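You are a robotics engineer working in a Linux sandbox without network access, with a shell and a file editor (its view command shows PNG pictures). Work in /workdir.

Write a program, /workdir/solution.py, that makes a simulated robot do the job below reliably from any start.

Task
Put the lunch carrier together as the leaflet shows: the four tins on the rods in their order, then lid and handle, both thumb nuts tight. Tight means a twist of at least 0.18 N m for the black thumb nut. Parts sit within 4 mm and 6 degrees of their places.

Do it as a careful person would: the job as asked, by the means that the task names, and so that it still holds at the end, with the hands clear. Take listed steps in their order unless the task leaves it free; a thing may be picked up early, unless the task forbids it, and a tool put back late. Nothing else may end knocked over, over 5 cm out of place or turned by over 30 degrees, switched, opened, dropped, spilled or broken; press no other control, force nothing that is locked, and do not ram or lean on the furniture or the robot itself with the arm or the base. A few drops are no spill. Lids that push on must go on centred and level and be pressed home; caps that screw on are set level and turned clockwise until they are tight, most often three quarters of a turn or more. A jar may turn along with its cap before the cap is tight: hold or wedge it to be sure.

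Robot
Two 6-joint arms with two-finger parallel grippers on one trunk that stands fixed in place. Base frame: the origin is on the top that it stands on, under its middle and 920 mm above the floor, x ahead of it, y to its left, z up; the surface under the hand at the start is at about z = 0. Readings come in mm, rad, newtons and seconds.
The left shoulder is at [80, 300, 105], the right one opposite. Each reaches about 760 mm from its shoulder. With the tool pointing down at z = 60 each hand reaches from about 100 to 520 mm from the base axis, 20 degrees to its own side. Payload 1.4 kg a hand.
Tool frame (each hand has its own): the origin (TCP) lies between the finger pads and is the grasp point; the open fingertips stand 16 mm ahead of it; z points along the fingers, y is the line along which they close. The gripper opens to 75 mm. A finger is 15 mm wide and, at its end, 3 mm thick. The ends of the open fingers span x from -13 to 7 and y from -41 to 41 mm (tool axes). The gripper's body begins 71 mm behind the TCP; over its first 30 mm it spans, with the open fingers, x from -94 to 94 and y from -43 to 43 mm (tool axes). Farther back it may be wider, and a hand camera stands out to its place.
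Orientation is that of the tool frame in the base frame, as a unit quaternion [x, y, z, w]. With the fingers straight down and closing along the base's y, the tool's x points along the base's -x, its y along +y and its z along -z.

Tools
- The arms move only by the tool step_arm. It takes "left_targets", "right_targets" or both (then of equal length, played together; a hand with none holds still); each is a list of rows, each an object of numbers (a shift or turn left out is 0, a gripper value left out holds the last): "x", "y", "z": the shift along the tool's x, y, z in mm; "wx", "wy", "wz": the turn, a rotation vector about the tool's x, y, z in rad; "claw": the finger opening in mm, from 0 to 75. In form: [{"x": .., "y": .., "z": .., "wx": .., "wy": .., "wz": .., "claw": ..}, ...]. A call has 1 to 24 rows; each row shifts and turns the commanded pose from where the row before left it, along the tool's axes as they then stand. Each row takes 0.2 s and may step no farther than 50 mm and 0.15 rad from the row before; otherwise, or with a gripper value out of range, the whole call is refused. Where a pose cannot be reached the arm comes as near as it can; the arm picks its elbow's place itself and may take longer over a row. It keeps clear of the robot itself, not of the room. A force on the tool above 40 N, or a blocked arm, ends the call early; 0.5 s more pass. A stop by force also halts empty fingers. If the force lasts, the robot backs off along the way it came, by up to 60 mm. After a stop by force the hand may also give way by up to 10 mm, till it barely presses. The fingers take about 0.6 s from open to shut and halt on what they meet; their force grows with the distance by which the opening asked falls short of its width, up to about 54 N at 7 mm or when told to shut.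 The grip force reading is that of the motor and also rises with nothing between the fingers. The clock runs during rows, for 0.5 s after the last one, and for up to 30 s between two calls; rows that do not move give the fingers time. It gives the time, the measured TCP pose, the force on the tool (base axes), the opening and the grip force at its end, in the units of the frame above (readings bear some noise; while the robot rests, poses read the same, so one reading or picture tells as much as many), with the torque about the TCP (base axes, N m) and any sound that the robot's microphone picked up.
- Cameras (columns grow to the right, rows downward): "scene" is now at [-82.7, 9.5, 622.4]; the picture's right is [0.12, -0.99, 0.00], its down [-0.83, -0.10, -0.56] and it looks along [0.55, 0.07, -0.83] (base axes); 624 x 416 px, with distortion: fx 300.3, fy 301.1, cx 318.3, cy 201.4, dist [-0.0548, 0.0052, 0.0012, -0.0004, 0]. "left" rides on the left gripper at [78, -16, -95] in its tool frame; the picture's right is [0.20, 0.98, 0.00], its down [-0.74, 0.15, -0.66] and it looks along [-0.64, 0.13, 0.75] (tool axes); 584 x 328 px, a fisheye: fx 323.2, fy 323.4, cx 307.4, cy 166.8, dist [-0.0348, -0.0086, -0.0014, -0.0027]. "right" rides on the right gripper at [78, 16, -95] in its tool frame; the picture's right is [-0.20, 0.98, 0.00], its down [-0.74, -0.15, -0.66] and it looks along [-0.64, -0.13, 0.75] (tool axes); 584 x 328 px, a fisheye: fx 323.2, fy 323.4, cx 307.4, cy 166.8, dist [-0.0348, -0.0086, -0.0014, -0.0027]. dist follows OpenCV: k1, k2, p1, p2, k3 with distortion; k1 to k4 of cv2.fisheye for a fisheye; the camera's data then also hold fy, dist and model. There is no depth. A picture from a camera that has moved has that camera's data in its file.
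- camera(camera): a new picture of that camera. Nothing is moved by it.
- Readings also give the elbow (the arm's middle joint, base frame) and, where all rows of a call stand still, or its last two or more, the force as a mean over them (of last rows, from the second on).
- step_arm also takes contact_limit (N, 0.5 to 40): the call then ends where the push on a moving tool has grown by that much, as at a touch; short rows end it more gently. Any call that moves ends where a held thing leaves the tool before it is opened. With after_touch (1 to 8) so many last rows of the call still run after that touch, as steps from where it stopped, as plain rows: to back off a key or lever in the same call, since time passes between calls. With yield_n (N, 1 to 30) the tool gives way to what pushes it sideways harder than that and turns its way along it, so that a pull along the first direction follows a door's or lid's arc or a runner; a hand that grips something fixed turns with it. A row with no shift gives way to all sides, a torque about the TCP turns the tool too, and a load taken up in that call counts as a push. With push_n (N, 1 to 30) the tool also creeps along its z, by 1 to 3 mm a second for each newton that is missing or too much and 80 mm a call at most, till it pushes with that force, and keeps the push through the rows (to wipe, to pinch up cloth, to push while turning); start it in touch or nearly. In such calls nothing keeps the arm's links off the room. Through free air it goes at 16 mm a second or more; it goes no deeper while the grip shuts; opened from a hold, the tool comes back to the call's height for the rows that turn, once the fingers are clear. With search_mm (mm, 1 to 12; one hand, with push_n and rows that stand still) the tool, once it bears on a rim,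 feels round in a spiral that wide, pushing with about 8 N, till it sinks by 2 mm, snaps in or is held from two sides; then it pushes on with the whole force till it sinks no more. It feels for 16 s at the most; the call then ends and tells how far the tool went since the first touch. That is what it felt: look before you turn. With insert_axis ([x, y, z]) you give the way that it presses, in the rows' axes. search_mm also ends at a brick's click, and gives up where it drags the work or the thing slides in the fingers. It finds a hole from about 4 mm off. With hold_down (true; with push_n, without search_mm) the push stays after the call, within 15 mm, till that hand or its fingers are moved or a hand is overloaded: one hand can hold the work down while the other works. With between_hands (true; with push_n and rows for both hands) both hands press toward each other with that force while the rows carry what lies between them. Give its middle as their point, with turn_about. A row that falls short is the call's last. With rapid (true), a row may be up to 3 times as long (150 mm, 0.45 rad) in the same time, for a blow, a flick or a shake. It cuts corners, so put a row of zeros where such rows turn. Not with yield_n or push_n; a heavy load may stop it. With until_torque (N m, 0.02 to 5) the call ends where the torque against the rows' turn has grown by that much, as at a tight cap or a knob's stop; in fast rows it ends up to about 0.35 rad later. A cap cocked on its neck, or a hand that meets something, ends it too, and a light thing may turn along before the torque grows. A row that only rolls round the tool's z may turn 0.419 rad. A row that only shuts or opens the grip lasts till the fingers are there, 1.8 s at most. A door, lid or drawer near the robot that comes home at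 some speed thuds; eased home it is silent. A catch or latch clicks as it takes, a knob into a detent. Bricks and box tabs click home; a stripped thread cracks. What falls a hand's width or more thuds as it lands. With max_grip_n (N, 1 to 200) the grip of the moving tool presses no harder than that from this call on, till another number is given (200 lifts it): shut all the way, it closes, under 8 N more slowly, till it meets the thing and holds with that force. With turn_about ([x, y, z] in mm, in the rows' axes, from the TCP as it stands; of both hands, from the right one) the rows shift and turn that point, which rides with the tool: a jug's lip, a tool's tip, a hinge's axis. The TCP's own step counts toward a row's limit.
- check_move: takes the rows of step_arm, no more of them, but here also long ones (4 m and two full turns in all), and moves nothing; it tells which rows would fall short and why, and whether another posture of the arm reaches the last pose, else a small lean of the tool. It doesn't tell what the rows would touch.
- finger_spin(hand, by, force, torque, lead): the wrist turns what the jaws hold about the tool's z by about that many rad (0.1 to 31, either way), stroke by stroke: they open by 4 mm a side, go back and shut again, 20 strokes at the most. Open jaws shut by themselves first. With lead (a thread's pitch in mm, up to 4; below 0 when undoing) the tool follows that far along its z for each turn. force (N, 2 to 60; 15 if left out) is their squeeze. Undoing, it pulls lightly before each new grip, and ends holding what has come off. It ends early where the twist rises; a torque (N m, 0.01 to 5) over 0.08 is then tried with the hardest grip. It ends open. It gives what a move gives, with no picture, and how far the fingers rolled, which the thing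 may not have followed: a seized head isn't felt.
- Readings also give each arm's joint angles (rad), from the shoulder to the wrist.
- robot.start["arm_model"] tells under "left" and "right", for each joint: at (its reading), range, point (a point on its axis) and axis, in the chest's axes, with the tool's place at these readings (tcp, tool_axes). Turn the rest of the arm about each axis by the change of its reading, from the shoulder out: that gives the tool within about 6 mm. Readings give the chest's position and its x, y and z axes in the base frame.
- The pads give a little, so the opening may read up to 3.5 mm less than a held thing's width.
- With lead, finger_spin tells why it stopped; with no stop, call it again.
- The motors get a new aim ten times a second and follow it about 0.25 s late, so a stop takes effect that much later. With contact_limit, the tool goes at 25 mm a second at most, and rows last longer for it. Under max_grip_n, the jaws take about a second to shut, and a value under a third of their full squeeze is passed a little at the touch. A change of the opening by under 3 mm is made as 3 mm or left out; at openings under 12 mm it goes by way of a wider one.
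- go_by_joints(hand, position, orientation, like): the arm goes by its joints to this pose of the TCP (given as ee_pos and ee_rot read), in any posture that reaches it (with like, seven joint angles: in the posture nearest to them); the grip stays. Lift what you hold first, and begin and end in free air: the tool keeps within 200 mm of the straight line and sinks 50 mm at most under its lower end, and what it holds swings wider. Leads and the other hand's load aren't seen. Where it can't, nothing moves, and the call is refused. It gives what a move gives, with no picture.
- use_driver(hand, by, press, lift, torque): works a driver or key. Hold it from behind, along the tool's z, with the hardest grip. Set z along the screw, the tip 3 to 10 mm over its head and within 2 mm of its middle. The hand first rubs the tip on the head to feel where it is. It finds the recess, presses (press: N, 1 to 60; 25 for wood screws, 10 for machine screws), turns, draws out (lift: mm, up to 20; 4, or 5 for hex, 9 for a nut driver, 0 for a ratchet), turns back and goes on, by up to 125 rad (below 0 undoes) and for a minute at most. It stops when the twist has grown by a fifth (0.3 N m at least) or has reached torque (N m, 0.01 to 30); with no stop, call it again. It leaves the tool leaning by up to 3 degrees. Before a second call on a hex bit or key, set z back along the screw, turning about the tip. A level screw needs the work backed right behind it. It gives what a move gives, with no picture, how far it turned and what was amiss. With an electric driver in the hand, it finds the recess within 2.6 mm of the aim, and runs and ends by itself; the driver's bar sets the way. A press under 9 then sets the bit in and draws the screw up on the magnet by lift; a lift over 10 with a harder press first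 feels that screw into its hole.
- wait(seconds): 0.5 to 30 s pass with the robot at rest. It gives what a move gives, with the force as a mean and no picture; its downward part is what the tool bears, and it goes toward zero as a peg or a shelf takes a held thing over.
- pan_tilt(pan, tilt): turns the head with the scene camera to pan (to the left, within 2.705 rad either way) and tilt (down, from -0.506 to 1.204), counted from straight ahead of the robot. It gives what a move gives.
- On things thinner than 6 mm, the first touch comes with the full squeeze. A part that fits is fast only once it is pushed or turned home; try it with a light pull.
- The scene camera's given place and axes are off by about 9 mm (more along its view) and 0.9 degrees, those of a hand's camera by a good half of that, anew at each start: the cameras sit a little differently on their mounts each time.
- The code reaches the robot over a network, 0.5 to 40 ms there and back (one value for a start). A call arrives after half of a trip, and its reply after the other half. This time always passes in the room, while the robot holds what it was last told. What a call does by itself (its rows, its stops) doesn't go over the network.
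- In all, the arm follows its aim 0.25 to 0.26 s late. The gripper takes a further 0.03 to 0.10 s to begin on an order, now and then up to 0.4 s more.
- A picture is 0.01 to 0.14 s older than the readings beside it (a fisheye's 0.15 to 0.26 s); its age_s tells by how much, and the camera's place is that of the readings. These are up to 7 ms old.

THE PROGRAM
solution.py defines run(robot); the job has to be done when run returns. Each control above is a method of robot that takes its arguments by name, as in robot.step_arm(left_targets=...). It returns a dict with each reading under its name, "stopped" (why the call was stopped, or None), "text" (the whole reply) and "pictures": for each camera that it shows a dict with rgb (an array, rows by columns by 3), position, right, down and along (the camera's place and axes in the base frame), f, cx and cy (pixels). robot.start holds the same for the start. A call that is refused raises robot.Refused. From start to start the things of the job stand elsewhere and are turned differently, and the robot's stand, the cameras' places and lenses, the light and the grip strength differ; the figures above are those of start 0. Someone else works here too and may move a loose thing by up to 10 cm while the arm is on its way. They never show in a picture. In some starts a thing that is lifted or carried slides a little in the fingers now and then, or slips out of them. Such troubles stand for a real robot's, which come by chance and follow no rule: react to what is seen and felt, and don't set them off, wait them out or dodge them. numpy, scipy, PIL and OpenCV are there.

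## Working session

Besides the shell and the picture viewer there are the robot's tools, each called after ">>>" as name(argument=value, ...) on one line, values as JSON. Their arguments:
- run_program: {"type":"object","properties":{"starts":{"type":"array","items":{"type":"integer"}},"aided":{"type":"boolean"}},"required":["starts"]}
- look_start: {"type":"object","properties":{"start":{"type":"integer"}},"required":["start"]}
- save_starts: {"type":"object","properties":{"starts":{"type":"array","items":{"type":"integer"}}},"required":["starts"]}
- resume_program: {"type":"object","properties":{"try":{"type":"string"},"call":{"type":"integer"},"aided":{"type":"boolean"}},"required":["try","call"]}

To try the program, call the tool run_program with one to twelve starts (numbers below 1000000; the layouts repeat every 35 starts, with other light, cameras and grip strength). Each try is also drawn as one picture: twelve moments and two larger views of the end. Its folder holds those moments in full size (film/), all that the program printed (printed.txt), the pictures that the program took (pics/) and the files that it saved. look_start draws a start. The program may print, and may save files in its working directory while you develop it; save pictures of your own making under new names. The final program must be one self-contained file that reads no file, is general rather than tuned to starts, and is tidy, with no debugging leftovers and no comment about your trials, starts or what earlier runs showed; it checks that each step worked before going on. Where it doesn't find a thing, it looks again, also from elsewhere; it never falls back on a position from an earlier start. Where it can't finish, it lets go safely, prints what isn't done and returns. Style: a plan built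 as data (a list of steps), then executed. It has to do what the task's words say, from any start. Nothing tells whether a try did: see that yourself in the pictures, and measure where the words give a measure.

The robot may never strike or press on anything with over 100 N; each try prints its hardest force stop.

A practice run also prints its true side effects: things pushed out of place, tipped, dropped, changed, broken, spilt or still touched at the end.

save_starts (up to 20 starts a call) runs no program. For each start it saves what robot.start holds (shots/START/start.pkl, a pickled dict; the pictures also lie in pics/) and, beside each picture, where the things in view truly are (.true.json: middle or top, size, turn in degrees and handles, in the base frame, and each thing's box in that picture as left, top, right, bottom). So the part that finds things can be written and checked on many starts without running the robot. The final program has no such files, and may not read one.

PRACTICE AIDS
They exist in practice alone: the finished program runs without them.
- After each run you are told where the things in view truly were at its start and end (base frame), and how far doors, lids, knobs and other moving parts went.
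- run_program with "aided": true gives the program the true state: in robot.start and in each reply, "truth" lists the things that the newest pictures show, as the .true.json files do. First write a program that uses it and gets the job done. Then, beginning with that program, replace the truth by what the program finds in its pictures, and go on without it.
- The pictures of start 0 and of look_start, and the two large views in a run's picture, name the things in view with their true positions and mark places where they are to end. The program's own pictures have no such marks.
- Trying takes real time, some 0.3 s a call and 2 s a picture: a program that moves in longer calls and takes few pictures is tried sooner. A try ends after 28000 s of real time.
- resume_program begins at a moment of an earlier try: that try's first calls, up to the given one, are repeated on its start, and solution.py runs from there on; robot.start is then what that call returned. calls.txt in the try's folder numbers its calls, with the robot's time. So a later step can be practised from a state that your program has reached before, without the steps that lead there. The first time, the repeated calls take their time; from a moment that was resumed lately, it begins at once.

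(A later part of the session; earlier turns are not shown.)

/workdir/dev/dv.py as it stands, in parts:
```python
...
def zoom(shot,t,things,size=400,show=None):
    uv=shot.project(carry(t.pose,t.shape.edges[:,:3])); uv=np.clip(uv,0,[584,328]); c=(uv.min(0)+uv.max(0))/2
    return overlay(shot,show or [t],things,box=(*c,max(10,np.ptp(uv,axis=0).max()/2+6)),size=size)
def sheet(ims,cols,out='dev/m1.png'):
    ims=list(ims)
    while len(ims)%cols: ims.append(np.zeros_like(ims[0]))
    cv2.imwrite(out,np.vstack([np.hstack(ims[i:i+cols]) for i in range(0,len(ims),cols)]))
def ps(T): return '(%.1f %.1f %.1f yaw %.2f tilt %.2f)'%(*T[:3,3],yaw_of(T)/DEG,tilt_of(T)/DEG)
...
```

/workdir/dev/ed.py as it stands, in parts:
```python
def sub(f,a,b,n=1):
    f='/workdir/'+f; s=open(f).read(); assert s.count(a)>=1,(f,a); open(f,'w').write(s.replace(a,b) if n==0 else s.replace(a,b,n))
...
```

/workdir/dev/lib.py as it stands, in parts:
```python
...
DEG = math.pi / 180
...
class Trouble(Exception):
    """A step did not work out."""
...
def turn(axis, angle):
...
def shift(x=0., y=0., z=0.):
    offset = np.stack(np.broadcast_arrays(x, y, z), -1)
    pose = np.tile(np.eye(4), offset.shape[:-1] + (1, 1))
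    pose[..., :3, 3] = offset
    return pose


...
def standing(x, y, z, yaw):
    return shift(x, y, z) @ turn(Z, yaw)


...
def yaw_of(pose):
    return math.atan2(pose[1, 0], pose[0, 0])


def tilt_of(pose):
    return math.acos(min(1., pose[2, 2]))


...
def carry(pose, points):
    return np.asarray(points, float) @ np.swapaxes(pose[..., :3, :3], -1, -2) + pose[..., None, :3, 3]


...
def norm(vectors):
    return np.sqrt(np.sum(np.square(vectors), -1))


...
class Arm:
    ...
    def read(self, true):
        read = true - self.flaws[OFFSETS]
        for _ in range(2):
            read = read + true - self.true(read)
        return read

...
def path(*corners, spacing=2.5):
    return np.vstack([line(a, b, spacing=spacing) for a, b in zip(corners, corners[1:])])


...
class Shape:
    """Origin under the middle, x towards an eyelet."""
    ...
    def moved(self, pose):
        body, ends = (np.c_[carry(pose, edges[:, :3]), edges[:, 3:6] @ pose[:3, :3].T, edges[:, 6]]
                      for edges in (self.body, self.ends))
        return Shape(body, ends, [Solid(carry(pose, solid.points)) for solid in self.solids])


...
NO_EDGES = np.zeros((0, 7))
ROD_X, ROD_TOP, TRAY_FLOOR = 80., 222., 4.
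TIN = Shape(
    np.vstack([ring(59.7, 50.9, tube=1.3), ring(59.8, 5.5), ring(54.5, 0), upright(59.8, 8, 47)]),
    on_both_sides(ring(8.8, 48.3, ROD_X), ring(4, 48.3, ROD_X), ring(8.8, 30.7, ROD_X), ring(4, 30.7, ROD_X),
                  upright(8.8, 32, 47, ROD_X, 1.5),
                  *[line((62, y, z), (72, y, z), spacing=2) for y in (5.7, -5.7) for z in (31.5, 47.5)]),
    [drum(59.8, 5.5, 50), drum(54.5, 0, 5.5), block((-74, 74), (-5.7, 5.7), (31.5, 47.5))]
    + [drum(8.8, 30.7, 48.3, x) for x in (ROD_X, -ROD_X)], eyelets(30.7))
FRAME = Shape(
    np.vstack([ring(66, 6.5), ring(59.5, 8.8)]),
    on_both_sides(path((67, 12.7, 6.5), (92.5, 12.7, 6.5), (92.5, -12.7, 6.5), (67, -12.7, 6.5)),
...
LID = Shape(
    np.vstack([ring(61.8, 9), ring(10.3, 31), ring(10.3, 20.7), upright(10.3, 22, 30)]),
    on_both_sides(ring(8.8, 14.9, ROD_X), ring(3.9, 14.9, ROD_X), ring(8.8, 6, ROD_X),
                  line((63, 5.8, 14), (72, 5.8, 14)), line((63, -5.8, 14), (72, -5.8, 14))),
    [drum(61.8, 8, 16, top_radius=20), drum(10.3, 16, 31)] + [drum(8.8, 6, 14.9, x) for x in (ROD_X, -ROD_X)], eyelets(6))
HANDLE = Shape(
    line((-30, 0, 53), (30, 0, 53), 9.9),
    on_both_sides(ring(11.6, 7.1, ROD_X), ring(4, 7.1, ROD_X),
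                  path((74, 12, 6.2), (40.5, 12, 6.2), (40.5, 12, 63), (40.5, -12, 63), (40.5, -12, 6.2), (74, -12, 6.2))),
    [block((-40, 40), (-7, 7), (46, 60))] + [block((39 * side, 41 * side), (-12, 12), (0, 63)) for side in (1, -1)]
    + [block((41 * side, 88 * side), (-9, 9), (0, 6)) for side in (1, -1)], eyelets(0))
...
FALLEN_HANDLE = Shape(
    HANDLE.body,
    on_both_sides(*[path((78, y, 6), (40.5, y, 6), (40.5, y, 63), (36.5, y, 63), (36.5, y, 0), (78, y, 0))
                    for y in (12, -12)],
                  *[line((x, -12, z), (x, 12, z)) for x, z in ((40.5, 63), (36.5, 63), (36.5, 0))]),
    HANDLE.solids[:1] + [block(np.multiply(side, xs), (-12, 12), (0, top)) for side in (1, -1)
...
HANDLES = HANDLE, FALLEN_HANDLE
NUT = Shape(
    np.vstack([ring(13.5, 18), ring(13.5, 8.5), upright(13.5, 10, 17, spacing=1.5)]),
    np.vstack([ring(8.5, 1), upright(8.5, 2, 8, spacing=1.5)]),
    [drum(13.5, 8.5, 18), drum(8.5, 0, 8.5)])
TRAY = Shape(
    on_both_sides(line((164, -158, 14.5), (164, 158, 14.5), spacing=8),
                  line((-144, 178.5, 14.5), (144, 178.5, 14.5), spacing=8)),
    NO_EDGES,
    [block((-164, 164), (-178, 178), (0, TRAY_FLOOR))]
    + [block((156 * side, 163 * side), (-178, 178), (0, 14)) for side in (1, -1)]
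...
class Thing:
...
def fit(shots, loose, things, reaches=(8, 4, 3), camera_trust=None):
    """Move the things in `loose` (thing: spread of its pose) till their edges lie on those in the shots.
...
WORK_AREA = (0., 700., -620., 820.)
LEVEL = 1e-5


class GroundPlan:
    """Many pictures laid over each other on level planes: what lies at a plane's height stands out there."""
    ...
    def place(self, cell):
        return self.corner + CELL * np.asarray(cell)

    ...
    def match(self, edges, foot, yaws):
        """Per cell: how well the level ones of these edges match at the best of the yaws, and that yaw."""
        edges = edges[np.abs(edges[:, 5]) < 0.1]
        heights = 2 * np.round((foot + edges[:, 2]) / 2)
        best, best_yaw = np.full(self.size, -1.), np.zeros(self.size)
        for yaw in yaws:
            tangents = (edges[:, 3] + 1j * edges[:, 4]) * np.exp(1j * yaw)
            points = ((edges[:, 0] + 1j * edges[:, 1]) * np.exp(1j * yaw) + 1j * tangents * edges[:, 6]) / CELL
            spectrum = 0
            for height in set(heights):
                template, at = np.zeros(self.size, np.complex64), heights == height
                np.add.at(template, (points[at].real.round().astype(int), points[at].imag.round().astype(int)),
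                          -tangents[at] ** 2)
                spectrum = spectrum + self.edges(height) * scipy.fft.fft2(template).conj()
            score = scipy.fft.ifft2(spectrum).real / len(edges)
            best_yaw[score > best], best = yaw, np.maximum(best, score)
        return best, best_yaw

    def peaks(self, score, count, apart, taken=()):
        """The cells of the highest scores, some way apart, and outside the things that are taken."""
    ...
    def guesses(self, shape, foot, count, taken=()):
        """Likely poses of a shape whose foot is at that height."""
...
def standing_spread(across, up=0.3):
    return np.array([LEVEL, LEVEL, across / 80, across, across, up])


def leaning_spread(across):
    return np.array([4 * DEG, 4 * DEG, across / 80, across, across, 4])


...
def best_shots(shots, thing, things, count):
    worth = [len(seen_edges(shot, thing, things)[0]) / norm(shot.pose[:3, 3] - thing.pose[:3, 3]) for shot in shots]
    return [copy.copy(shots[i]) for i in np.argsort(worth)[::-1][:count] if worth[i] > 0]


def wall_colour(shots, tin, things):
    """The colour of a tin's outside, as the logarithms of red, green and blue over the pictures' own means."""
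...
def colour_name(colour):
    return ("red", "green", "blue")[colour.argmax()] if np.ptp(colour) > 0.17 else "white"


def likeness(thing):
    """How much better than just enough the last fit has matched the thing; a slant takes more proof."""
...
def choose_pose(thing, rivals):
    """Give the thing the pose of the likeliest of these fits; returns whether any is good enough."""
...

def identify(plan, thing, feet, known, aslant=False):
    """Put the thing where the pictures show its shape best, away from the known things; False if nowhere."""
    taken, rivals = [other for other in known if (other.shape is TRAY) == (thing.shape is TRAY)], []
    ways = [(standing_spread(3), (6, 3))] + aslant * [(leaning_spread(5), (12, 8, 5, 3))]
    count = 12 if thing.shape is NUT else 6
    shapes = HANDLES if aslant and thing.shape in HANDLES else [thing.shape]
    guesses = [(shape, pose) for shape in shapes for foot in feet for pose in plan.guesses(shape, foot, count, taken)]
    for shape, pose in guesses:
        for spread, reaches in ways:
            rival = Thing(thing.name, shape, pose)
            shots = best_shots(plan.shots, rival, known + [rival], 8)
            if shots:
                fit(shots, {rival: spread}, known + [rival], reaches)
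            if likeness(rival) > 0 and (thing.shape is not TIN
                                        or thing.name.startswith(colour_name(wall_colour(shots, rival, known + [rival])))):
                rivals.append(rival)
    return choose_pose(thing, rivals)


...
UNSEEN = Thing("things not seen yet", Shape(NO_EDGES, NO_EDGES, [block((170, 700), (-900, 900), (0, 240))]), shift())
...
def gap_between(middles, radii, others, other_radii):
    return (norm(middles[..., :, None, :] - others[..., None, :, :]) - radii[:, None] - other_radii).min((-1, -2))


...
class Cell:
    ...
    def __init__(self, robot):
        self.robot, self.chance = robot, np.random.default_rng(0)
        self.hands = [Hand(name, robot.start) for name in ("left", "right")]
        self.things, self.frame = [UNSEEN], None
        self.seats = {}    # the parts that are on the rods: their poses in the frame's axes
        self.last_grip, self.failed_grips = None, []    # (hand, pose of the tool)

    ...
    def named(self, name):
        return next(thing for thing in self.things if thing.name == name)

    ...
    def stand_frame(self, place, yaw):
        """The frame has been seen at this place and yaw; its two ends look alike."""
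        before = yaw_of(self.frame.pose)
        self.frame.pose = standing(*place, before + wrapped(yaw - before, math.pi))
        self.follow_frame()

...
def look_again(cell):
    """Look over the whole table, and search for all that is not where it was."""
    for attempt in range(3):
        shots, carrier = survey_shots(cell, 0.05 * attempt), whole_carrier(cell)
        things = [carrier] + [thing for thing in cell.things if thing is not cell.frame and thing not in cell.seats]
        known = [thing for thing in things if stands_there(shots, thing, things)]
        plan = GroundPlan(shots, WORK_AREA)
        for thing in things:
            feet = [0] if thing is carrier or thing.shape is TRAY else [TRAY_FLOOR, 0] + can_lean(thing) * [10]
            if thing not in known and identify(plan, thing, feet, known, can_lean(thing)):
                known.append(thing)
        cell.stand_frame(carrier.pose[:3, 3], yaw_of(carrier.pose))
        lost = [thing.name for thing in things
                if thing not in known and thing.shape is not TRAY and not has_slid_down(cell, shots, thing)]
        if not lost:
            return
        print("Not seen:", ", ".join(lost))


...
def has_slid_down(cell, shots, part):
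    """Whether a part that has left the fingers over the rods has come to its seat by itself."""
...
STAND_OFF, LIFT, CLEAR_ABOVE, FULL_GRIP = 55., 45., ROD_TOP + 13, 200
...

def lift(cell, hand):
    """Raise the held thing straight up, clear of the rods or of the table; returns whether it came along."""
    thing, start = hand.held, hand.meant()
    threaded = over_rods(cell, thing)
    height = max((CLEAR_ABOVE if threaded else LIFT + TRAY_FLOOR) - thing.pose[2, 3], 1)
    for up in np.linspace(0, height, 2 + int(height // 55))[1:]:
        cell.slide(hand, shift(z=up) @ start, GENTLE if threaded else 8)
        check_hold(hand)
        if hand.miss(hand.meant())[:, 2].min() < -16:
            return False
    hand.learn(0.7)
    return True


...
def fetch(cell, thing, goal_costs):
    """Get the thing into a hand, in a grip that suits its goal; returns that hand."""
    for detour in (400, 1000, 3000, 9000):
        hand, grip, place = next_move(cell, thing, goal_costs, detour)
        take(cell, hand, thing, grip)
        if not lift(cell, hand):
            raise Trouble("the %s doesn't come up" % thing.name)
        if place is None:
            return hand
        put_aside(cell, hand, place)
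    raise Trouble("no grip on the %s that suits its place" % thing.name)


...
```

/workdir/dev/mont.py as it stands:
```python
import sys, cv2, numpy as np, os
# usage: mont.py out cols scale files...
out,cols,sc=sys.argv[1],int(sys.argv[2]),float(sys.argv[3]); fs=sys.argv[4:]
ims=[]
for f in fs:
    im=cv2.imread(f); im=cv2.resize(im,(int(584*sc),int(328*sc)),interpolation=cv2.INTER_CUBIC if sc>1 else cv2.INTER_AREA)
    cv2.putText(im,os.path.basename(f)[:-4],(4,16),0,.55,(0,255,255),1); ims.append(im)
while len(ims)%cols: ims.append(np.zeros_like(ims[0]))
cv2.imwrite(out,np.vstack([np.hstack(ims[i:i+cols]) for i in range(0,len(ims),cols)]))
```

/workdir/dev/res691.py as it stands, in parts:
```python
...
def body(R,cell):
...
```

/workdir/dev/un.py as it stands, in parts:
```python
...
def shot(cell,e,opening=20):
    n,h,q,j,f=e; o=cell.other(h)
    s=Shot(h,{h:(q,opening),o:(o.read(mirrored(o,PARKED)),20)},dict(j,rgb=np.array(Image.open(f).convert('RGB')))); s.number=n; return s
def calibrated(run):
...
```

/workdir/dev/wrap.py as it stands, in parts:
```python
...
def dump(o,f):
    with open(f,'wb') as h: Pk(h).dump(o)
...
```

View /tmp/m.png

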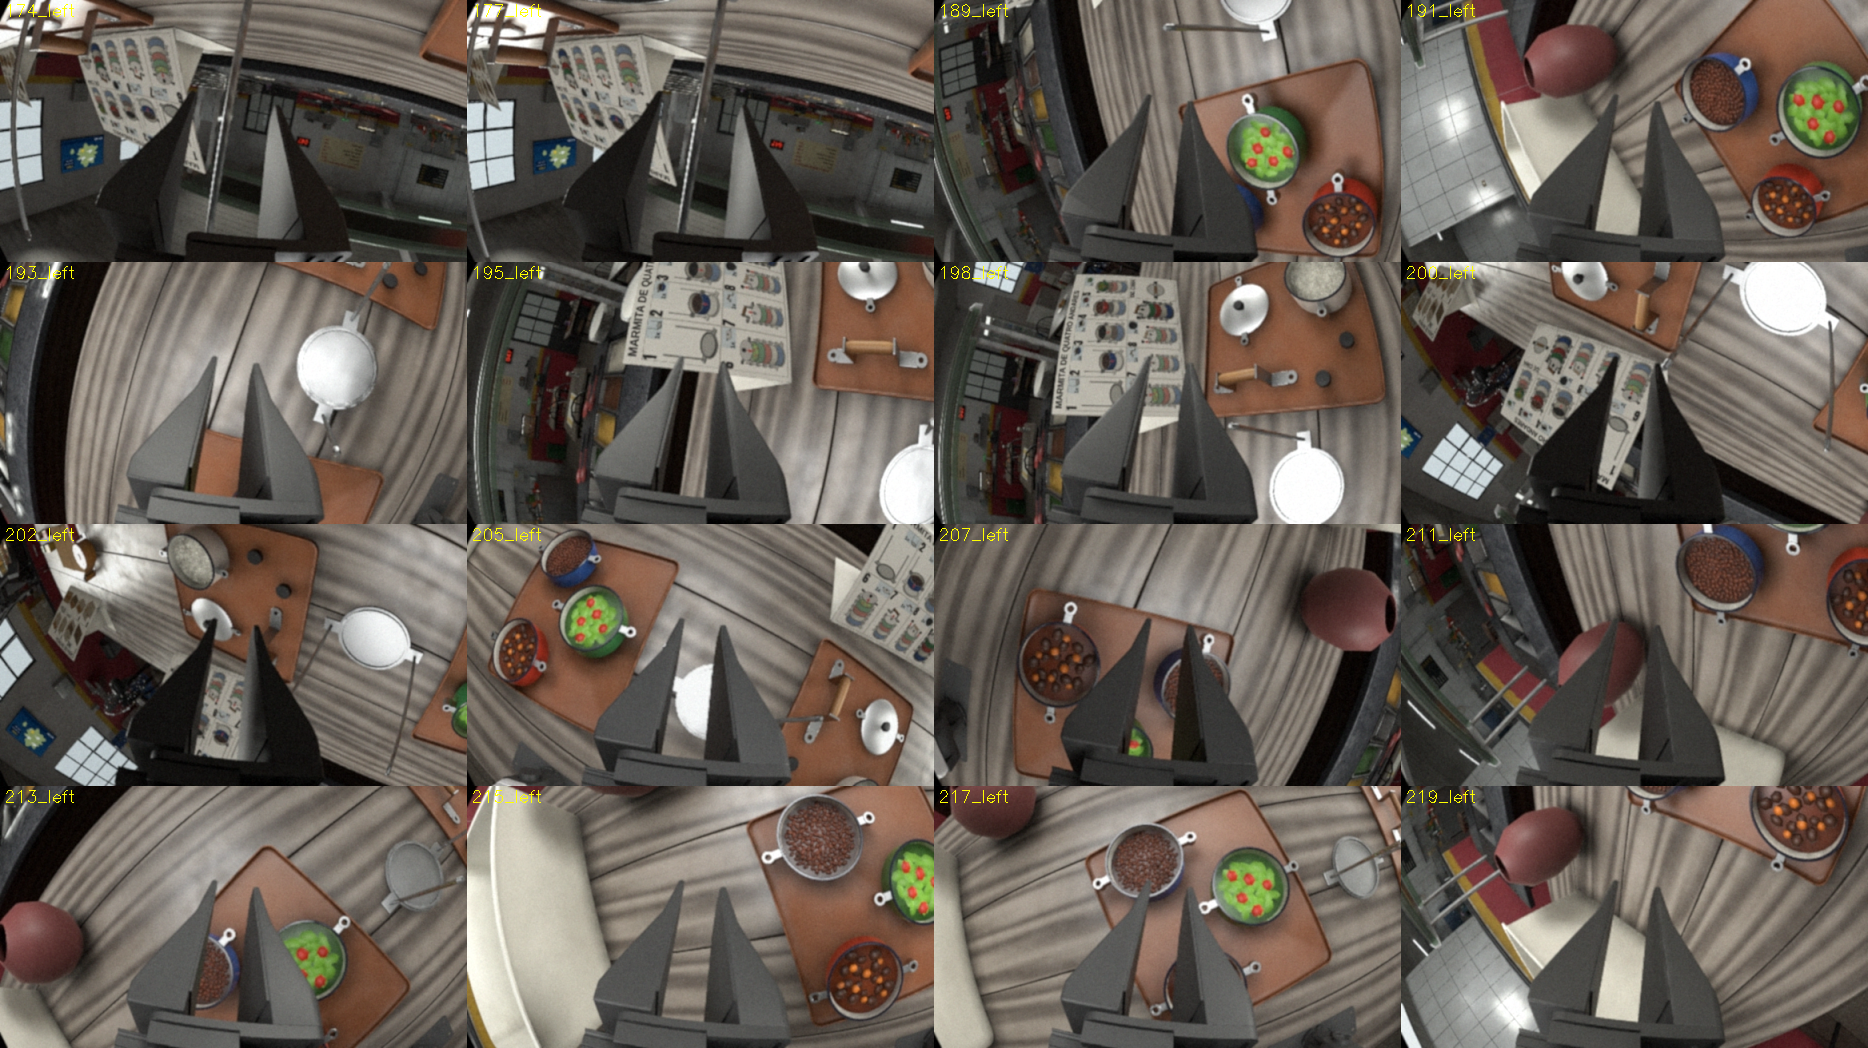

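```bash
cd /workdir && P=runs/038_start1237/pics; L=$(ls $P | grep left.png | sort -n | awk -F_ '$1>=257' | head -16 | sed "s#^#$P/#"); python3 dev/mont.py /tmp/m.png 4 0.8 $L; ls $P | grep png | sort -n | awk -F_ '$1>=255 && $1<=500' | tr '\n' ' '; sed -n '218,237p' runs/038_start1237/calls.txt | tr '\n' ';'
```

```text
257_left.png 260_left.png 276_left.png 278_left.png 280_left.png 282_left.png 284_left.png 287_left.png 289_left.png 292_left.png 294_left.png 297_left.png 299_left.png 301_left.png 304_left.png 306_left.png 309_right.png 311_right.png 313_right.png 315_right.png 317_right.png 319_right.png 321_right.png 325_right.png 327_right.png 330_right.png 332_right.png 334_right.png 336_right.png 338_right.png 342_left.png 344_left.png 346_left.png 348_left.png 350_left.png 352_left.png 354_left.png 357_left.png 359_left.png 363_left.png 365_left.png 367_left.png 369_left.png 371_left.png 374_right.png 376_right.png 378_right.png 380_right.png 382_right.png 385_right.png 387_right.png 390_right.png 392_right.png 395_right.png 397_right.png 399_right.png 401_right.png 403_right.png 407_left.png 409_left.png 411_left.png 413_left.png 415_left.png 417_left.png 419_left.png 422_left.png 424_left.png 427_left.png 429_left.png 432_left.png 434_left.png 436_left.png 439_right.png 441_right.png 443_right.png 445_right.png 447_right.png 449_right.png 451_right.png 454_right.png 457_right.png 460_right.png 462_right.png 464_right.png 466_right.png 468_right.png 477_left.png 479_left.png 481_left.png 483_left.png 485_left.png 487_left.png 489_left.png 492_left.png 494_left.png 497_left.png 500_left.png 218 504.9 s step_arm;219 536.1 s step_arm;220 536.2 s camera;221 538.5 s step_arm;222 539.5 s step_arm;223 539.5 s camera;224 542.0 s step_arm;225 543.0 s step_arm;226 544.0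 s step_arm;227 544.9 s step_arm;228 545.9 s step_arm;229 547.0 s step_arm;230 549.2 s step_arm;231 567.6 s step_arm;232 568.7 s step_arm;233 569.5 s step_arm;234 570.6 s step_arm;235 573.0 s step_arm;236 578.0 s step_arm;237 582.2 s step_arm;
```

View /tmp/m.png

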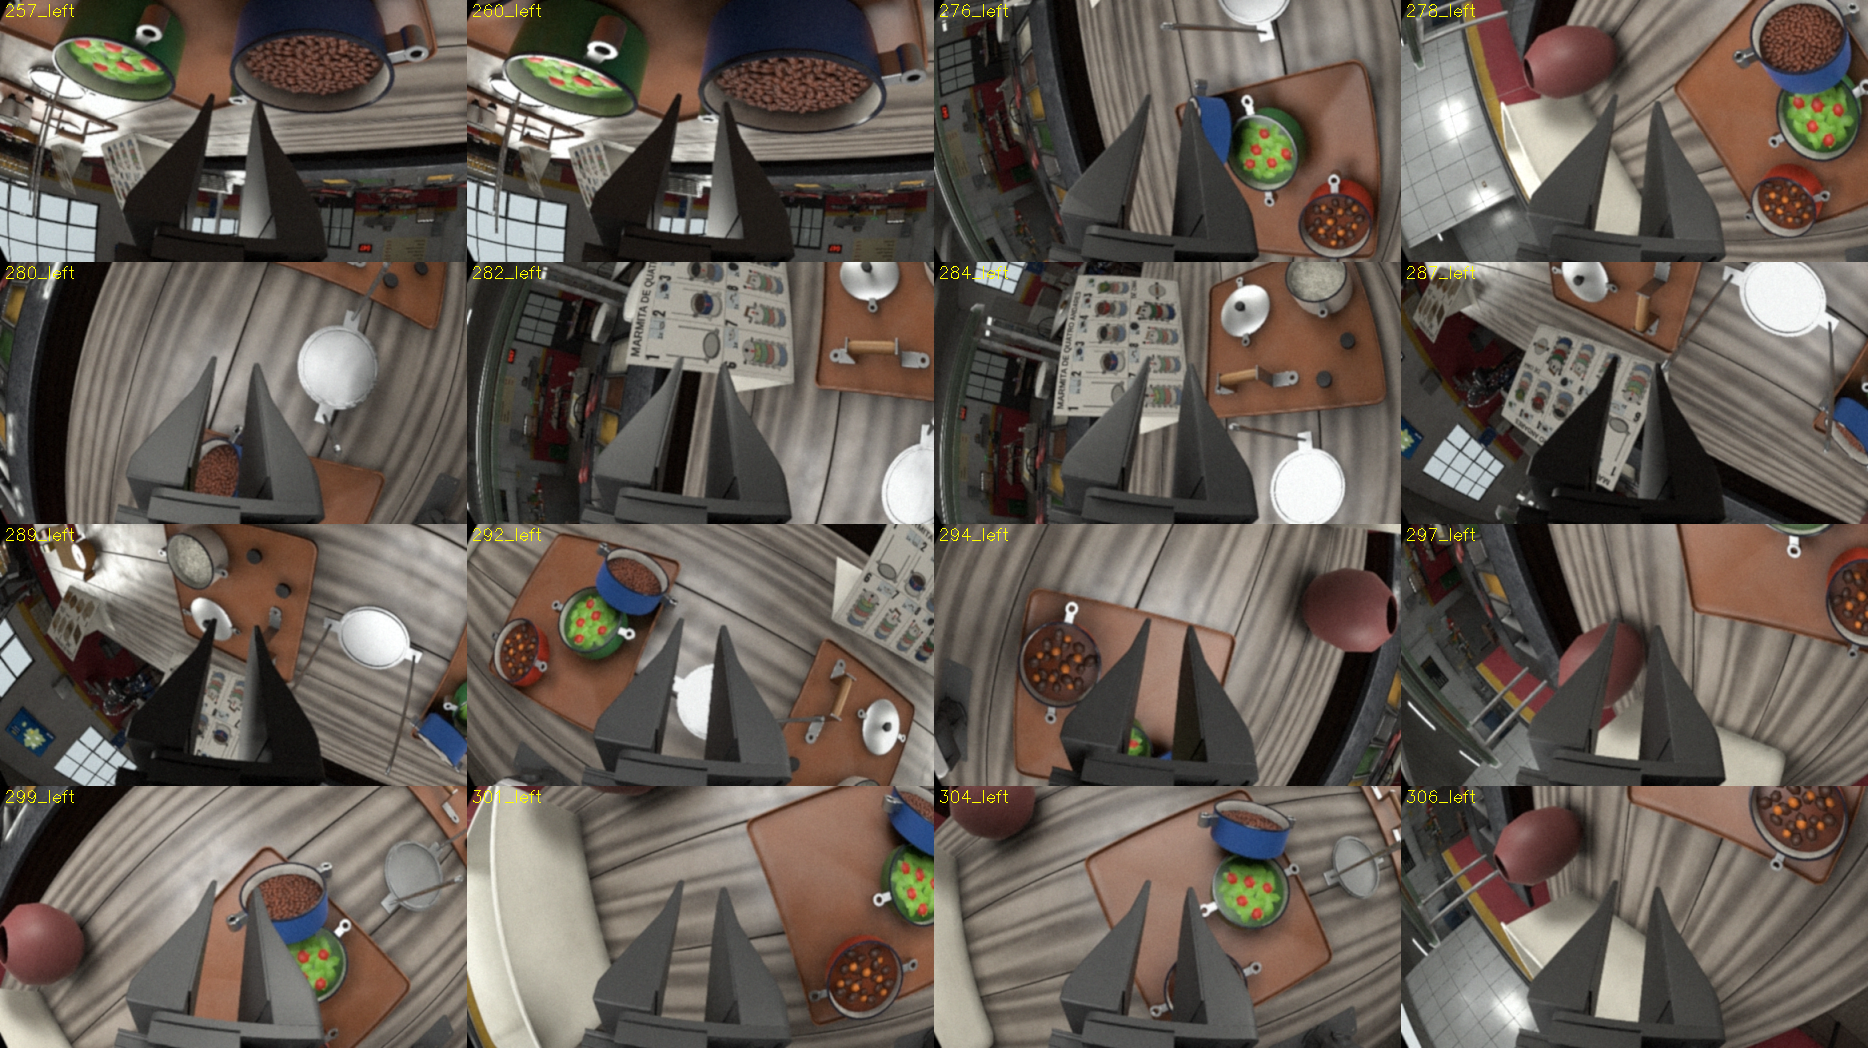

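```bash
cd /workdir && grep -l st401 dev/*.py; for f in $(grep -l st401 dev/t*.py | head -2); do echo "## $f"; cat $f; done; cat dev/dv.py; cat dev/un.py | head -40
```

```text
dev/res401.py
dev/t74.py
## dev/t74.py
from un import *
import time
cell,E=calibrated('032_start401')
for n in list(SEAT_HEIGHTS)[:5]: cell.seats[cell.named(n)]=shift(z=SEAT_HEIGHTS[n])
cell.follow_frame()
a,b=map(int,sys.argv[1:3])
S=[shot(cell,e) for e in E if a<=e[0]<=b]
lib.survey_shots=lambda c,s:S
oc=lib.choose_pose
def cp(thing,rivals):
    if thing.name=='handle':
        for r in sorted(rivals,key=likeness)[::-1][:6]: print('  ',r.shape is FALLEN_HANDLE,np.round(r.pose[:3,3]),round(yaw_of(r.pose)/DEG),'tilt',round(tilt_of(r.pose)/DEG,1),np.round(r.support,2),round(likeness(r),2))
    return oc(thing,rivals)
lib.choose_pose=cp
t=time.time(); look_again(cell); print('cpu',time.time()-t)
h=cell.named('handle'); print(h.shape is FALLEN_HANDLE,h.pose.round(2)); dump(([x.flaws for x in cell.hands],cell.things),'/tmp/st401.pkl')
V=best_shots(S,h,cell.things,8); fit(V,{h:leaning_spread(3)},cell.things,(4,3,2)); ims=[]
for s in V[:6]:
    p=s.project(h.pose[:3,3][None])[0]; o=np.array([int(p[0])-60,int(p[1])-60])
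    im=np.pad(s.rgb,((60,60),(60,60),(0,0)))[int(p[1]):int(p[1])+120,int(p[0]):int(p[0])+120]
    im=cv2.resize(im,None,fx=4,fy=4,interpolation=cv2.INTER_CUBIC)
    for q in seen_edges(s,h,cell.things)[2]: cv2.circle(im,tuple(((q-o+.5)*4-.5).round().astype(int)),1,(0,255,0),-1)
    ims.append(im)
Image.fromarray(np.vstack([np.hstack(ims[i:i+3]) for i in range(0,len(ims),3)])).save('dev/m1.png')
from lib import *
import lib, pickle, time, sys, json, glob
np.set_printoptions(precision=2,suppress=True,linewidth=200)
def mkshot(arms,l):
    a=arms[l['cam']]; hands=[]
    for b in arms.values(): hands+=hand_solids(b.tool(b.true(b.reading(l['last']))),l['last'][b.name+'_opening'])
    s=Shot(a,a.reading(l['last']),hands,l['pictures'][a.name]); s.log=l; return s
def getarms(run):
    arms={'left':Arm('left'),'right':Arm('right')}
    for a,f in zip(arms.values(),pickle.load(open(f'dev/flaws_{run}.pkl','rb'))): a.flaws=f
    return arms
def tpose(t): return standing(*t['centre'][:2],t['foot_top_z'][0],t['yaw']*DEG)
def overlay(shot,show,things,S=2.,box=None,size=None):
    im=shot.rgb[:,:,::-1]
    if box is None: M=np.array([[S,0,(S-1)/2],[0,S,(S-1)/2]]); size=(int(584*S),int(328*S))
    else: S=size/(2*box[2]); M=np.array([[S,0,-S*(box[0]-box[2])],[0,S,-S*(box[1]-box[2])]]); size=(size,size)
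    im=cv2.warpAffine(np.ascontiguousarray(im),M,size,flags=cv2.INTER_CUBIC)
    for t in show:
        i,P,uv,n=seen_edges(shot,t,things)
        for u in uv@M[:,:2].T+M[:,2]: cv2.circle(im,tuple(np.round(u*16).astype(int)),16,(0,255,255),-1,cv2.LINE_AA,4)
    return im
def zoom(shot,t,things,size=400,show=None):
    uv=shot.project(carry(t.pose,t.shape.edges[:,:3])); uv=np.clip(uv,0,[584,328]); c=(uv.min(0)+uv.max(0))/2
    return overlay(shot,show or [t],things,box=(*c,max(10,np.ptp(uv,axis=0).max()/2+6)),size=size)
def sheet(ims,cols,out='dev/m1.png'):
    ims=list(ims)
    while len(ims)%cols: ims.append(np.zeros_like(ims[0]))
    cv2.imwrite(out,np.vstack([np.hstack(ims[i:i+cols]) for i in range(0,len(ims),cols)]))
def ps(T): return '(%.1f %.1f %.1f yaw %.2f tilt %.2f)'%(*T[:3,3],yaw_of(T)/DEG,tilt_of(T)/DEG)
def load9(run):
    log,S,T=pickle.load(open(f'runs/{run}/log.pkl','rb'))
    hands={n:Hand(n,log[0][3]) for n in ('left','right')}; shots=[]; cams=[i for i,l in enumerate(log) if l[1]=='camera']
    for i,(n,read,rgb,f,m,b) in zip(cams,S):
        r=log[i-1][3]; shots.append(Shot(hands[n],{h:(h.reading(r),r[h.name+'_opening']) for h in hands.values()},dict(rgb=rgb,f=f[0],fy=f[1],cx=m[0],cy=m[1],dist=b[:4][::-1])))
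    return list(hands.values()),shots,log
def truths(log):
    T={}
    for l in log:
        for t in l[3].get('truth') or []:
            if t['name'].split()[-1] in ('tin','frame','lid','handle','nut','tray'): T[t['name'],(round(t['centre'][0]),) if 'nut' in t['name'] else 0]=t
    return list(T.values())
def plot(x,ys,title='',size=(300,260),line=False,xl=None,yl=None):
    im=np.full((size[1],size[0],3),255,np.uint8); x=np.asarray(x,float); ys=np.atleast_2d(np.asarray(ys,float))
    xl=xl or (x.min(),x.max()); yl=yl or (np.nanmin(ys),np.nanmax(ys)); f=lambda a,b:(int(35+(a-xl[0])/(xl[1]-xl[0]+1e-9)*(size[0]-45)),int(size[1]-20-(b-yl[0])/(yl[1]-yl[0]+1e-9)*(size[1]-40)))
    cv2.line(im,f(xl[0],0),f(xl[1],0),(200,200,200)); cv2.line(im,f(0,yl[0]),f(0,yl[1]),(200,200,200))
    for y,c in zip(ys,[(200,0,0),(0,150,0),(0,0,220),(0,150,200),(150,0,150),(0,0,0)]):
        P=[f(a,b) for a,b in zip(x,y)]
        for p in P: cv2.circle(im,p,2,c,-1)
        if line: cv2.polylines(im,[np.array(P)],False,c)
    for t,p in ((title,(60,12)),('%.2f'%yl[1],(0,24)),('%.2f'%yl[0],(0,size[1]-20)),('%.2f'%xl[0],(30,size[1]-5)),('%.2f'%xl[1],(size[0]-45,size[1]-5))): cv2.putText(im,t,p,0,.4,(0,0,0))
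    return im
# shots of an unaided run, rebuilt from its pictures
from wrap import *
import glob,re
from PIL import Image
def piclist(run):
    F=[(int(os.path.basename(f).split('_')[0]),os.path.basename(f).split('_')[1][:-4],f) for f in glob.glob('/workdir/runs/%s/pics/*.png'%run)]
    return sorted(x for x in F if x[0]>0 and x[1]!='scene')
def rebuild(run):
    start=pickle.load(open('/workdir/shots/0/start.pkl','rb'))
    class D: pass
    D.start=start; cell=Cell(D); H={h.name:h for h in cell.hands}; out=[]
    for h in cell.hands: h.flaws=np.zeros(24)
    for n,cam,f in piclist(run):
        j=json.load(open(f[:-3]+'json')); h=H[cam]
        P=pose_of(j['position'],Rotation.from_matrix(np.transpose([j['right'],j['down'],j['along']])).as_matrix())
        out.append((n,h,h.solve(P@inverse(h.mount)),j,f))
    for h in cell.hands: h.flaws=FLAW_MEAN.copy()
    return cell,out
def shot(cell,e,opening=20):
    n,h,q,j,f=e; o=cell.other(h)
    s=Shot(h,{h:(q,opening),o:(o.read(mirrored(o,PARKED)),20)},dict(j,rgb=np.array(Image.open(f).convert('RGB')))); s.number=n; return s
def calibrated(run):
    ck='/tmp/cal_%s.pkl'%run; cell,E=rebuild(run)
    if os.path.exists(ck):
        fl,cell.things=load(ck)
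        for h,f in zip(cell.hands,fl): h.flaws=f
    else:
        k=[i for i,e in enumerate(E) if e[1].name=='right'][0]; k=[i for i,e in enumerate(E) if i>k and (e[1].name=='left' or i>=k+14)][0]
        lib.rise=lambda c:None; lib.survey_shots=lambda c,s:[shot(cell,e) for e in E[:k]]
        survey(cell); dump(([h.flaws for h in cell.hands],cell.things),ck)
    cell.frame=cell.named('frame'); return cell,E
def groups(E):
    return ' '.join('%d%s%s'%(n,h.name[0],'' if h.tool(q)[2,3]>275 else '*') for n,h,q,j,f in E)
```

```bash
cd /workdir && export OMP_NUM_THREADS=1 && PYTHONPATH=dev python3 - <<'EOF'
from ed import *
sub('src/70_room.py','''    return (norm(middles[..., :, None, :] - others[..., None, :, :]) - radii[:, None] - other_radii).min((-1, -2))
''','''    return np.min([(norm(middles - other[..., None, :]) - radii).min(-1) - radius
                   for other, radius in zip(np.moveaxis(others, -2, 0), other_radii)], 0)
''',1)
sub('src/60_find.py','''how well the level ones of these edges match at the best of the yaws, and that yaw."""
        edges = edges[np.abs(edges[:, 5]) < 0.1]''','''how well these edges, but for steep ones, match at the best of the yaws, and that yaw."""
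        edges = edges[np.abs(edges[:, 5]) < 0.75]''',1)
s=open('src/60_find.py').read()
s=s[:s.index('def identify(')]+'''def is_shown(shots, rival, known, spread, reaches):
    """Fit a guess to the pictures that show it best; returns whether its body is there, and in the right colour."""
    things = known + [rival]
    views = best_shots(shots, rival, things, 8)
    if views:
        fit(views, {rival: spread}, things, reaches)
    return rival.support[0] >= 0.45 and (not rival.name.endswith("tin")
                                         or rival.name.startswith(colour_name(wall_colour(views, rival, things))))


def identify(plan, thing, feet, known, aslant=False):
    """Put the thing where the pictures show its shape best, away from the known things; False if nowhere."""
    taken = [other for other in known if (other.shape is TRAY) == (thing.shape is TRAY)]
    ways = [(standing_spread(3), (6, 3))] + aslant * [(leaning_spread(5), FAR_REACHES)]
    count = 12 if thing.shape is NUT else 6
    shapes = HANDLES if aslant and thing.shape in HANDLES else [thing.shape]
    rivals = [(Thing(thing.name, shape, pose), way) for shape in shapes for foot in feet
              for pose in plan.guesses(shape, foot, count, taken) for way in ways]
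    return choose_pose(thing, [rival for rival, way in rivals if is_shown(plan.shots, rival, known, *way)])


def find_fallen_tin(shots, tin, known):
    """Search around the place where a tin has fallen for a pose on top of another tin, or leaning on something."""
    plan, bodies = GroundPlan(shots, np.repeat(tin.pose[:2, 3], 2) + [-200, 200, -200, 200]), []
    for tilt in np.array([0, 15, 25, 35, 45]) * DEG:
        lean = shift(z=TRAY_FLOOR + (54.5 * math.sin(tilt) if tilt else 50)) @ turn(X, tilt)
        score, yaw = plan.match(TIN_RIM.moved(lean).body, 0, np.arange(0, 360, 10) * DEG)
        bodies += [Thing(tin.name, TIN_BODY, standing(*plan.place(cell), 0, yaw[cell]) @ lean)
                   for cell in plan.peaks(score, 3, 25)]
    bodies = [body for body in bodies if is_shown(shots, body, known, leaning_spread(5), FAR_REACHES)]
    rivals = [Thing(tin.name, TIN, pose) for body in sorted(bodies, key=lambda body: body.seen)[-2:]
              for pose in body.pose @ turn(Z, np.arange(0, 180, 10) * DEG)]
    return choose_pose(tin, [rival for rival in rivals if is_shown(shots, rival, known, leaning_spread(5), (8, 5, 3))])


def tin_rims(shots):
    """Four round stand-ins for the tins, found while the cameras' heights are still unsure."""
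    plan = GroundPlan(shots, WORK_AREA)
    score = np.max([plan.match(TIN_RIM.body, foot, [0])[0] for foot in range(-12, 21, 4)], 0)
    return [Thing("tin", TIN_BODY, standing(*plan.place(cell), TRAY_FLOOR, 0)) for cell in plan.peaks(score, 4, 100)
            if score[cell] > 0.45 * score.max()]
'''
open('src/60_find.py','w').write(s)
sub('src/60_find.py','''LEVEL = 1e-5
''','''LEVEL = 1e-5
FAR_REACHES = 12, 8, 5, 3    # pixels
''',1)
sub('src/40_shapes.py','''FRAME = Shape(
''','''TIN_BODY, TIN_RIM = (Shape(edges, NO_EDGES, TIN.solids[:1]) for edges in (TIN.body, TIN.body[TIN.body[:, 2] > 50]))
FRAME = Shape(
''',1)
sub('src/82_look.py','''        lost = [thing.name for thing in things
                if thing not in known and thing.shape is not TRAY and not has_slid_down(cell, shots, thing)]
        if not lost:
            return
        print("Not seen:", ", ".join(lost))
''','''        cell.lost = [thing for thing in things if thing not in known and thing.shape is not TRAY
                     and not has_slid_down(cell, shots, thing)
                     and not (thing.shape is TIN and find_fallen_tin(shots, thing, known))]
        if not cell.lost:
            return
        print("Not seen:", ", ".join(thing.name for thing in cell.lost))
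''',1)
sub('src/80_cell.py','''        self.things, self.frame = [UNSEEN], None
''','''        self.things, self.frame = [UNSEEN], None
        self.lost = []     # the things that the last look over the table didn't show
''',1)
sub('src/88_skills.py','''    for detour in (400, 1000, 3000, 9000):
''','''    if thing in cell.lost:
        raise Trouble("the %s has not been found" % thing.name)
    for detour in (400, 1000, 3000, 9000):
''',1)
sub('src/88_skills.py','''        if not lift(cell, hand):
            raise Trouble("the %s doesn't come up" % thing.name)''','''        if not lift(cell, hand, LIFT):
            raise Trouble("the %s doesn't come up" % thing.name)''',1)
sub('src/88_skills.py','''def lift(cell, hand):''','''def lift(cell, hand, least=1.):''',1)
sub('src/88_skills.py','''    height = max((CLEAR_ABOVE if threaded else LIFT + TRAY_FLOOR) - thing.pose[2, 3], 1)
''','''    height = max(CLEAR_ABOVE - thing.pose[2, 3], 1) if threaded else max(LIFT + TRAY_FLOOR - thing.pose[2, 3], least)
''',1)
EOF
python3 dev/build.py; python3 - <<'EOF'
import sys; sys.path.insert(0,'dev')
from lib import *
for n in 'TIN FRAME LID HANDLE FALLEN_HANDLE NUT TRAY'.split():
    z=np.abs(globals()[n].edges[:,5]); print(n,((z>=.1)&(z<.75)).sum())
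EOF
cat > dev/t80.py <<'EOF'
from un import *
import time,resource
cell,E=calibrated('038_start1237')
cell.stand_frame([352,104,0],93*DEG)
B=cell.named('blue tin'); B.pose=standing(*map(float,sys.argv[3:5]),4,1.5)
a,b=map(int,sys.argv[1:3])
S=[shot(cell,e) for e in E if a<=e[0]<=b]
lib.survey_shots=lambda c,s:S
oc=lib.choose_pose
def cp(thing,rivals):
    if thing.name=='blue tin':
        print('rivals',len(rivals),'t=%.0f'%(time.time()-t))
        for r in sorted(rivals,key=likeness)[::-1][:5]: print('  ',np.round(r.pose[:3,3],1),round(yaw_of(r.pose)/DEG,1),'tilt',round(tilt_of(r.pose)/DEG,1),np.round(r.support,2),round(likeness(r),2))
    return oc(thing,rivals)
lib.choose_pose=cp
sh=lib.is_shown
def shown(shots,r,*a):
    p=r.pose; ok=sh(shots,r,*a)
    if r.shape is TIN_BODY: print('   body',ps(p),'->',ps(r.pose),np.round(r.support[0],2),ok)
    return ok
lib.is_shown=shown
t=time.time(); look_again(cell); print('cpu',time.time()-t,'rss',resource.getrusage(0).ru_maxrss//1024)
print(ps(B.pose),carry(B.pose,[[0,0,26]])); dump(([x.flaws for x in cell.hands],cell.things),'/tmp/st1237.pkl')
V=best_shots(S,B,cell.things,8); fit(V,{B:leaning_spread(3)},cell.things,(4,3,2))
from dv import zoom,sheet
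sheet([zoom(s,B,cell.things,380) for s in V],4,'/tmp/m.png')
EOF
timeout 550 python3 dev/t80.py 276 338 440 280
```

```text
TIN 0
FRAME 0
LID 0
HANDLE 0
FALLEN_HANDLE 0
NUT 0
TRAY 0
rivals 2 t=8
   [440.6 282.3   7.6] 75.7 tilt 3.2 [0.13 0.14] -1.0
   [441.  280.9   4.5] 86.0 tilt 0.0 [0.12 0.11] -1.0
rivals 0 t=54
rivals 2 t=60
   [360.7 114.8 -41.7] 90.0 tilt 1.4 [0.49 0.25] -1.0
   [360.6 115.8   4.2] 97.1 tilt 0.0 [0.19 0.2 ] -1.0
   body (468.0 328.0 54.0 yaw 10.00 tilt 0.00) -> (473.9 332.9 47.5 yaw 8.79 tilt 13.39) 0.22 False
   body (494.0 328.0 54.0 yaw 170.00 tilt 0.00) -> (493.7 329.3 60.4 yaw 176.16 tilt 3.43) 0.19 False
   body (386.0 380.0 54.0 yaw 60.00 tilt 0.00) -> (385.1 372.1 58.6 yaw 64.50 tilt 5.04) 0.17 False
   body (450.0 344.0 18.1 yaw 70.00 tilt 15.00) -> (456.1 353.3 19.9 yaw 65.75 tilt 20.82) 0.31 False
   body (384.0 362.0 18.1 yaw -120.00 tilt 15.00) -> (377.4 369.1 4.1 yaw -120.28 tilt 3.05) 0.43 False
   body (476.0 346.0 18.1 yaw -90.00 tilt 15.00) -> (472.0 349.6 24.0 yaw -88.85 tilt 27.74) 0.28 False
   body (460.0 356.0 27.0 yaw 10.00 tilt 25.00) -> (460.8 356.4 25.5 yaw 7.17 tilt 24.78) 0.31 False
   body (386.0 358.0 27.0 yaw -130.00 tilt 25.00) -> (386.7 357.1 10.2 yaw -130.63 tilt 29.66) 0.25 False
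   body (478.0 338.0 27.0 yaw -100.00 tilt 25.00) -> (471.9 348.2 23.6 yaw -89.28 tilt 28.92) 0.28 False
   body (456.0 348.0 35.3 yaw 60.00 tilt 35.00) -> (450.0 347.2 40.3 yaw 61.46 tilt 40.42) 0.67 True
   body (392.0 358.0 35.3 yaw -120.00 tilt 35.00) -> (396.5 356.2 29.7 yaw -120.91 tilt 39.00) 0.19 False
   body (482.0 342.0 35.3 yaw -80.00 tilt 35.00) -> (473.1 349.0 25.5 yaw -75.48 tilt 32.65) 0.28 False
   body (448.0 354.0 42.5 yaw 60.00 tilt 45.00) -> (449.9 347.3 40.5 yaw 61.62 tilt 40.50) 0.67 True
   body (438.0 330.0 42.5 yaw 80.00 tilt 45.00) -> (446.6 345.6 39.5 yaw 75.27 tilt 42.35) 0.51 True
   body (396.0 366.0 42.5 yaw -100.00 tilt 45.00) -> (400.3 366.8 36.9 yaw -100.28 tilt 44.38) 0.18 False
rivals 36 t=93
   [450.1 347.5  40. ] 83.6 tilt 40.4 [0.67 0.45] 0.07
   [450.1 347.5  40. ] 83.6 tilt 40.4 [0.67 0.45] 0.07
   [450.1 347.5  40. ] 83.5 tilt 40.4 [0.67 0.44] 0.07
   [450.  347.5  40. ] 83.5 tilt 40.4 [0.67 0.44] 0.07
   [450.1 347.5  40. ] 83.5 tilt 40.4 [0.68 0.44] 0.06
cpu 93.25988292694092 rss 429
(450.1 347.5 40.0 yaw 83.56 tilt 40.42) [[465.2  340.08  59.84]]
```

View /tmp/m.png

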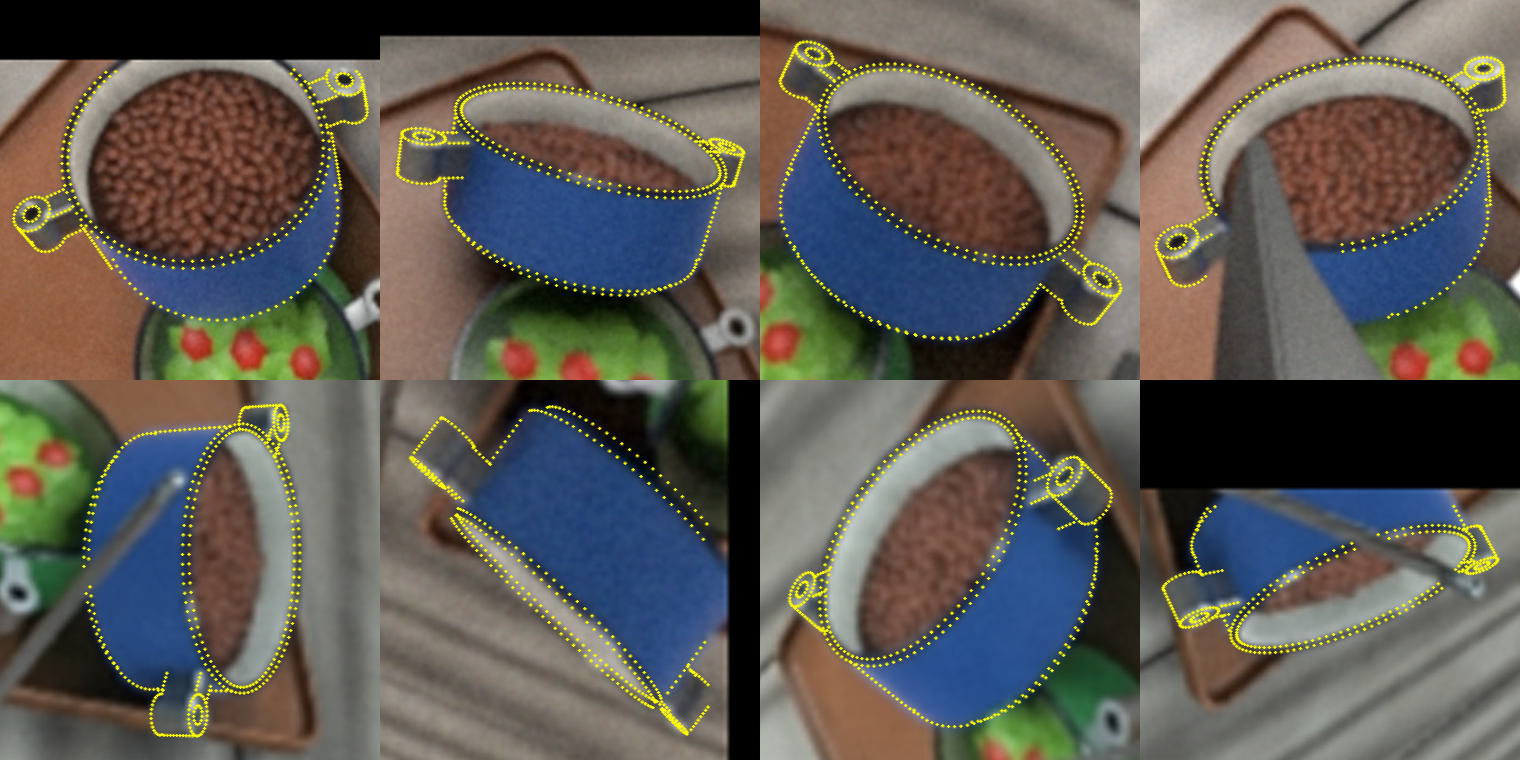

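```bash
cd /workdir && export OMP_NUM_THREADS=1; (timeout 400 python3 dev/t80.py 342 403 430 400 | grep -v "False$" > /tmp/a.log & timeout 400 python3 dev/t80.py 1131 1200 500 250 | grep -v "False$" > /tmp/b.log; wait); cat /tmp/a.log /tmp/b.log
```

```text
rivals 2 t=8
   [432.4 397.3   8.9] 70.3 tilt 6.1 [0.12 0.12] -1.0
   [429.9 399.3   4.7] 83.7 tilt 0.0 [0.11 0.08] -1.0
rivals 0 t=55
rivals 2 t=60
   [362.2 113.9 -40.4] 96.0 tilt 2.4 [0.49 0.24] -1.0
   [360.8 116.4   4.6] 97.2 tilt 0.0 [0.19 0.22] -1.0
   body (452.0 344.0 35.3 yaw 70.00 tilt 35.00) -> (449.8 347.0 40.5 yaw 68.17 tilt 40.42) 0.66 True
   body (442.0 344.0 42.5 yaw 70.00 tilt 45.00) -> (449.6 346.9 40.8 yaw 68.01 tilt 40.48) 0.66 True
rivals 36 t=93
   [449.9 347.4  40.2] 83.5 tilt 40.4 [0.67 0.45] 0.07
   [449.9 347.4  40.2] 83.5 tilt 40.4 [0.67 0.45] 0.07
   [449.9 347.4  40.2] 83.5 tilt 40.4 [0.67 0.45] 0.07
   [449.9 347.4  40.2] 83.5 tilt 40.4 [0.67 0.45] 0.07
   [449.9 347.   40.3] 82.0 tilt 40.4 [0.67 0.32] -0.06
cpu 92.70590257644653 rss 324
(449.9 347.4 40.2 yaw 83.46 tilt 40.42) [[465.04 339.98  59.98]]
rivals 2 t=9
   [499.3 250.6   2.5] 87.0 tilt 2.2 [0.06 0.19] -1.0
   [500.5 250.    3.3] 86.7 tilt 0.0 [0.06 0.19] -1.0
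rivals 0 t=57
rivals 2 t=63
   [364.3 113.1 -43.3] 90.5 tilt 3.3 [0.47 0.39] -0.17
   [359.2 113.2   7.5] 89.7 tilt 0.0 [0.2  0.19] -1.0
   body (472.0 338.0 27.0 yaw 60.00 tilt 25.00) -> (462.3 339.7 33.9 yaw 61.03 tilt 33.81) 0.65 True
   body (462.0 342.0 35.3 yaw 60.00 tilt 35.00) -> (462.7 340.1 33.9 yaw 60.82 tilt 33.68) 0.63 True
   body (446.0 340.0 42.5 yaw 70.00 tilt 45.00) -> (462.2 339.9 34.2 yaw 68.07 tilt 33.82) 0.66 True
rivals 36 t=96
   [462.4 339.6  33.9] 81.7 tilt 33.7 [0.64 0.45] 0.05
   [462.5 339.6  33.9] 81.6 tilt 33.6 [0.65 0.45] 0.05
   [462.5 339.6  33.9] 81.7 tilt 33.7 [0.65 0.45] 0.05
   [462.5 339.6  33.9] 81.6 tilt 33.7 [0.65 0.45] 0.05
   [462.  339.5  34.2] -115.9 tilt 33.9 [0.67 0.15] -1.0
cpu 96.11420440673828 rss 352
(462.4 339.6 33.9 yaw 81.67 tilt 33.68) [[475.45 333.41  55.53]]
```

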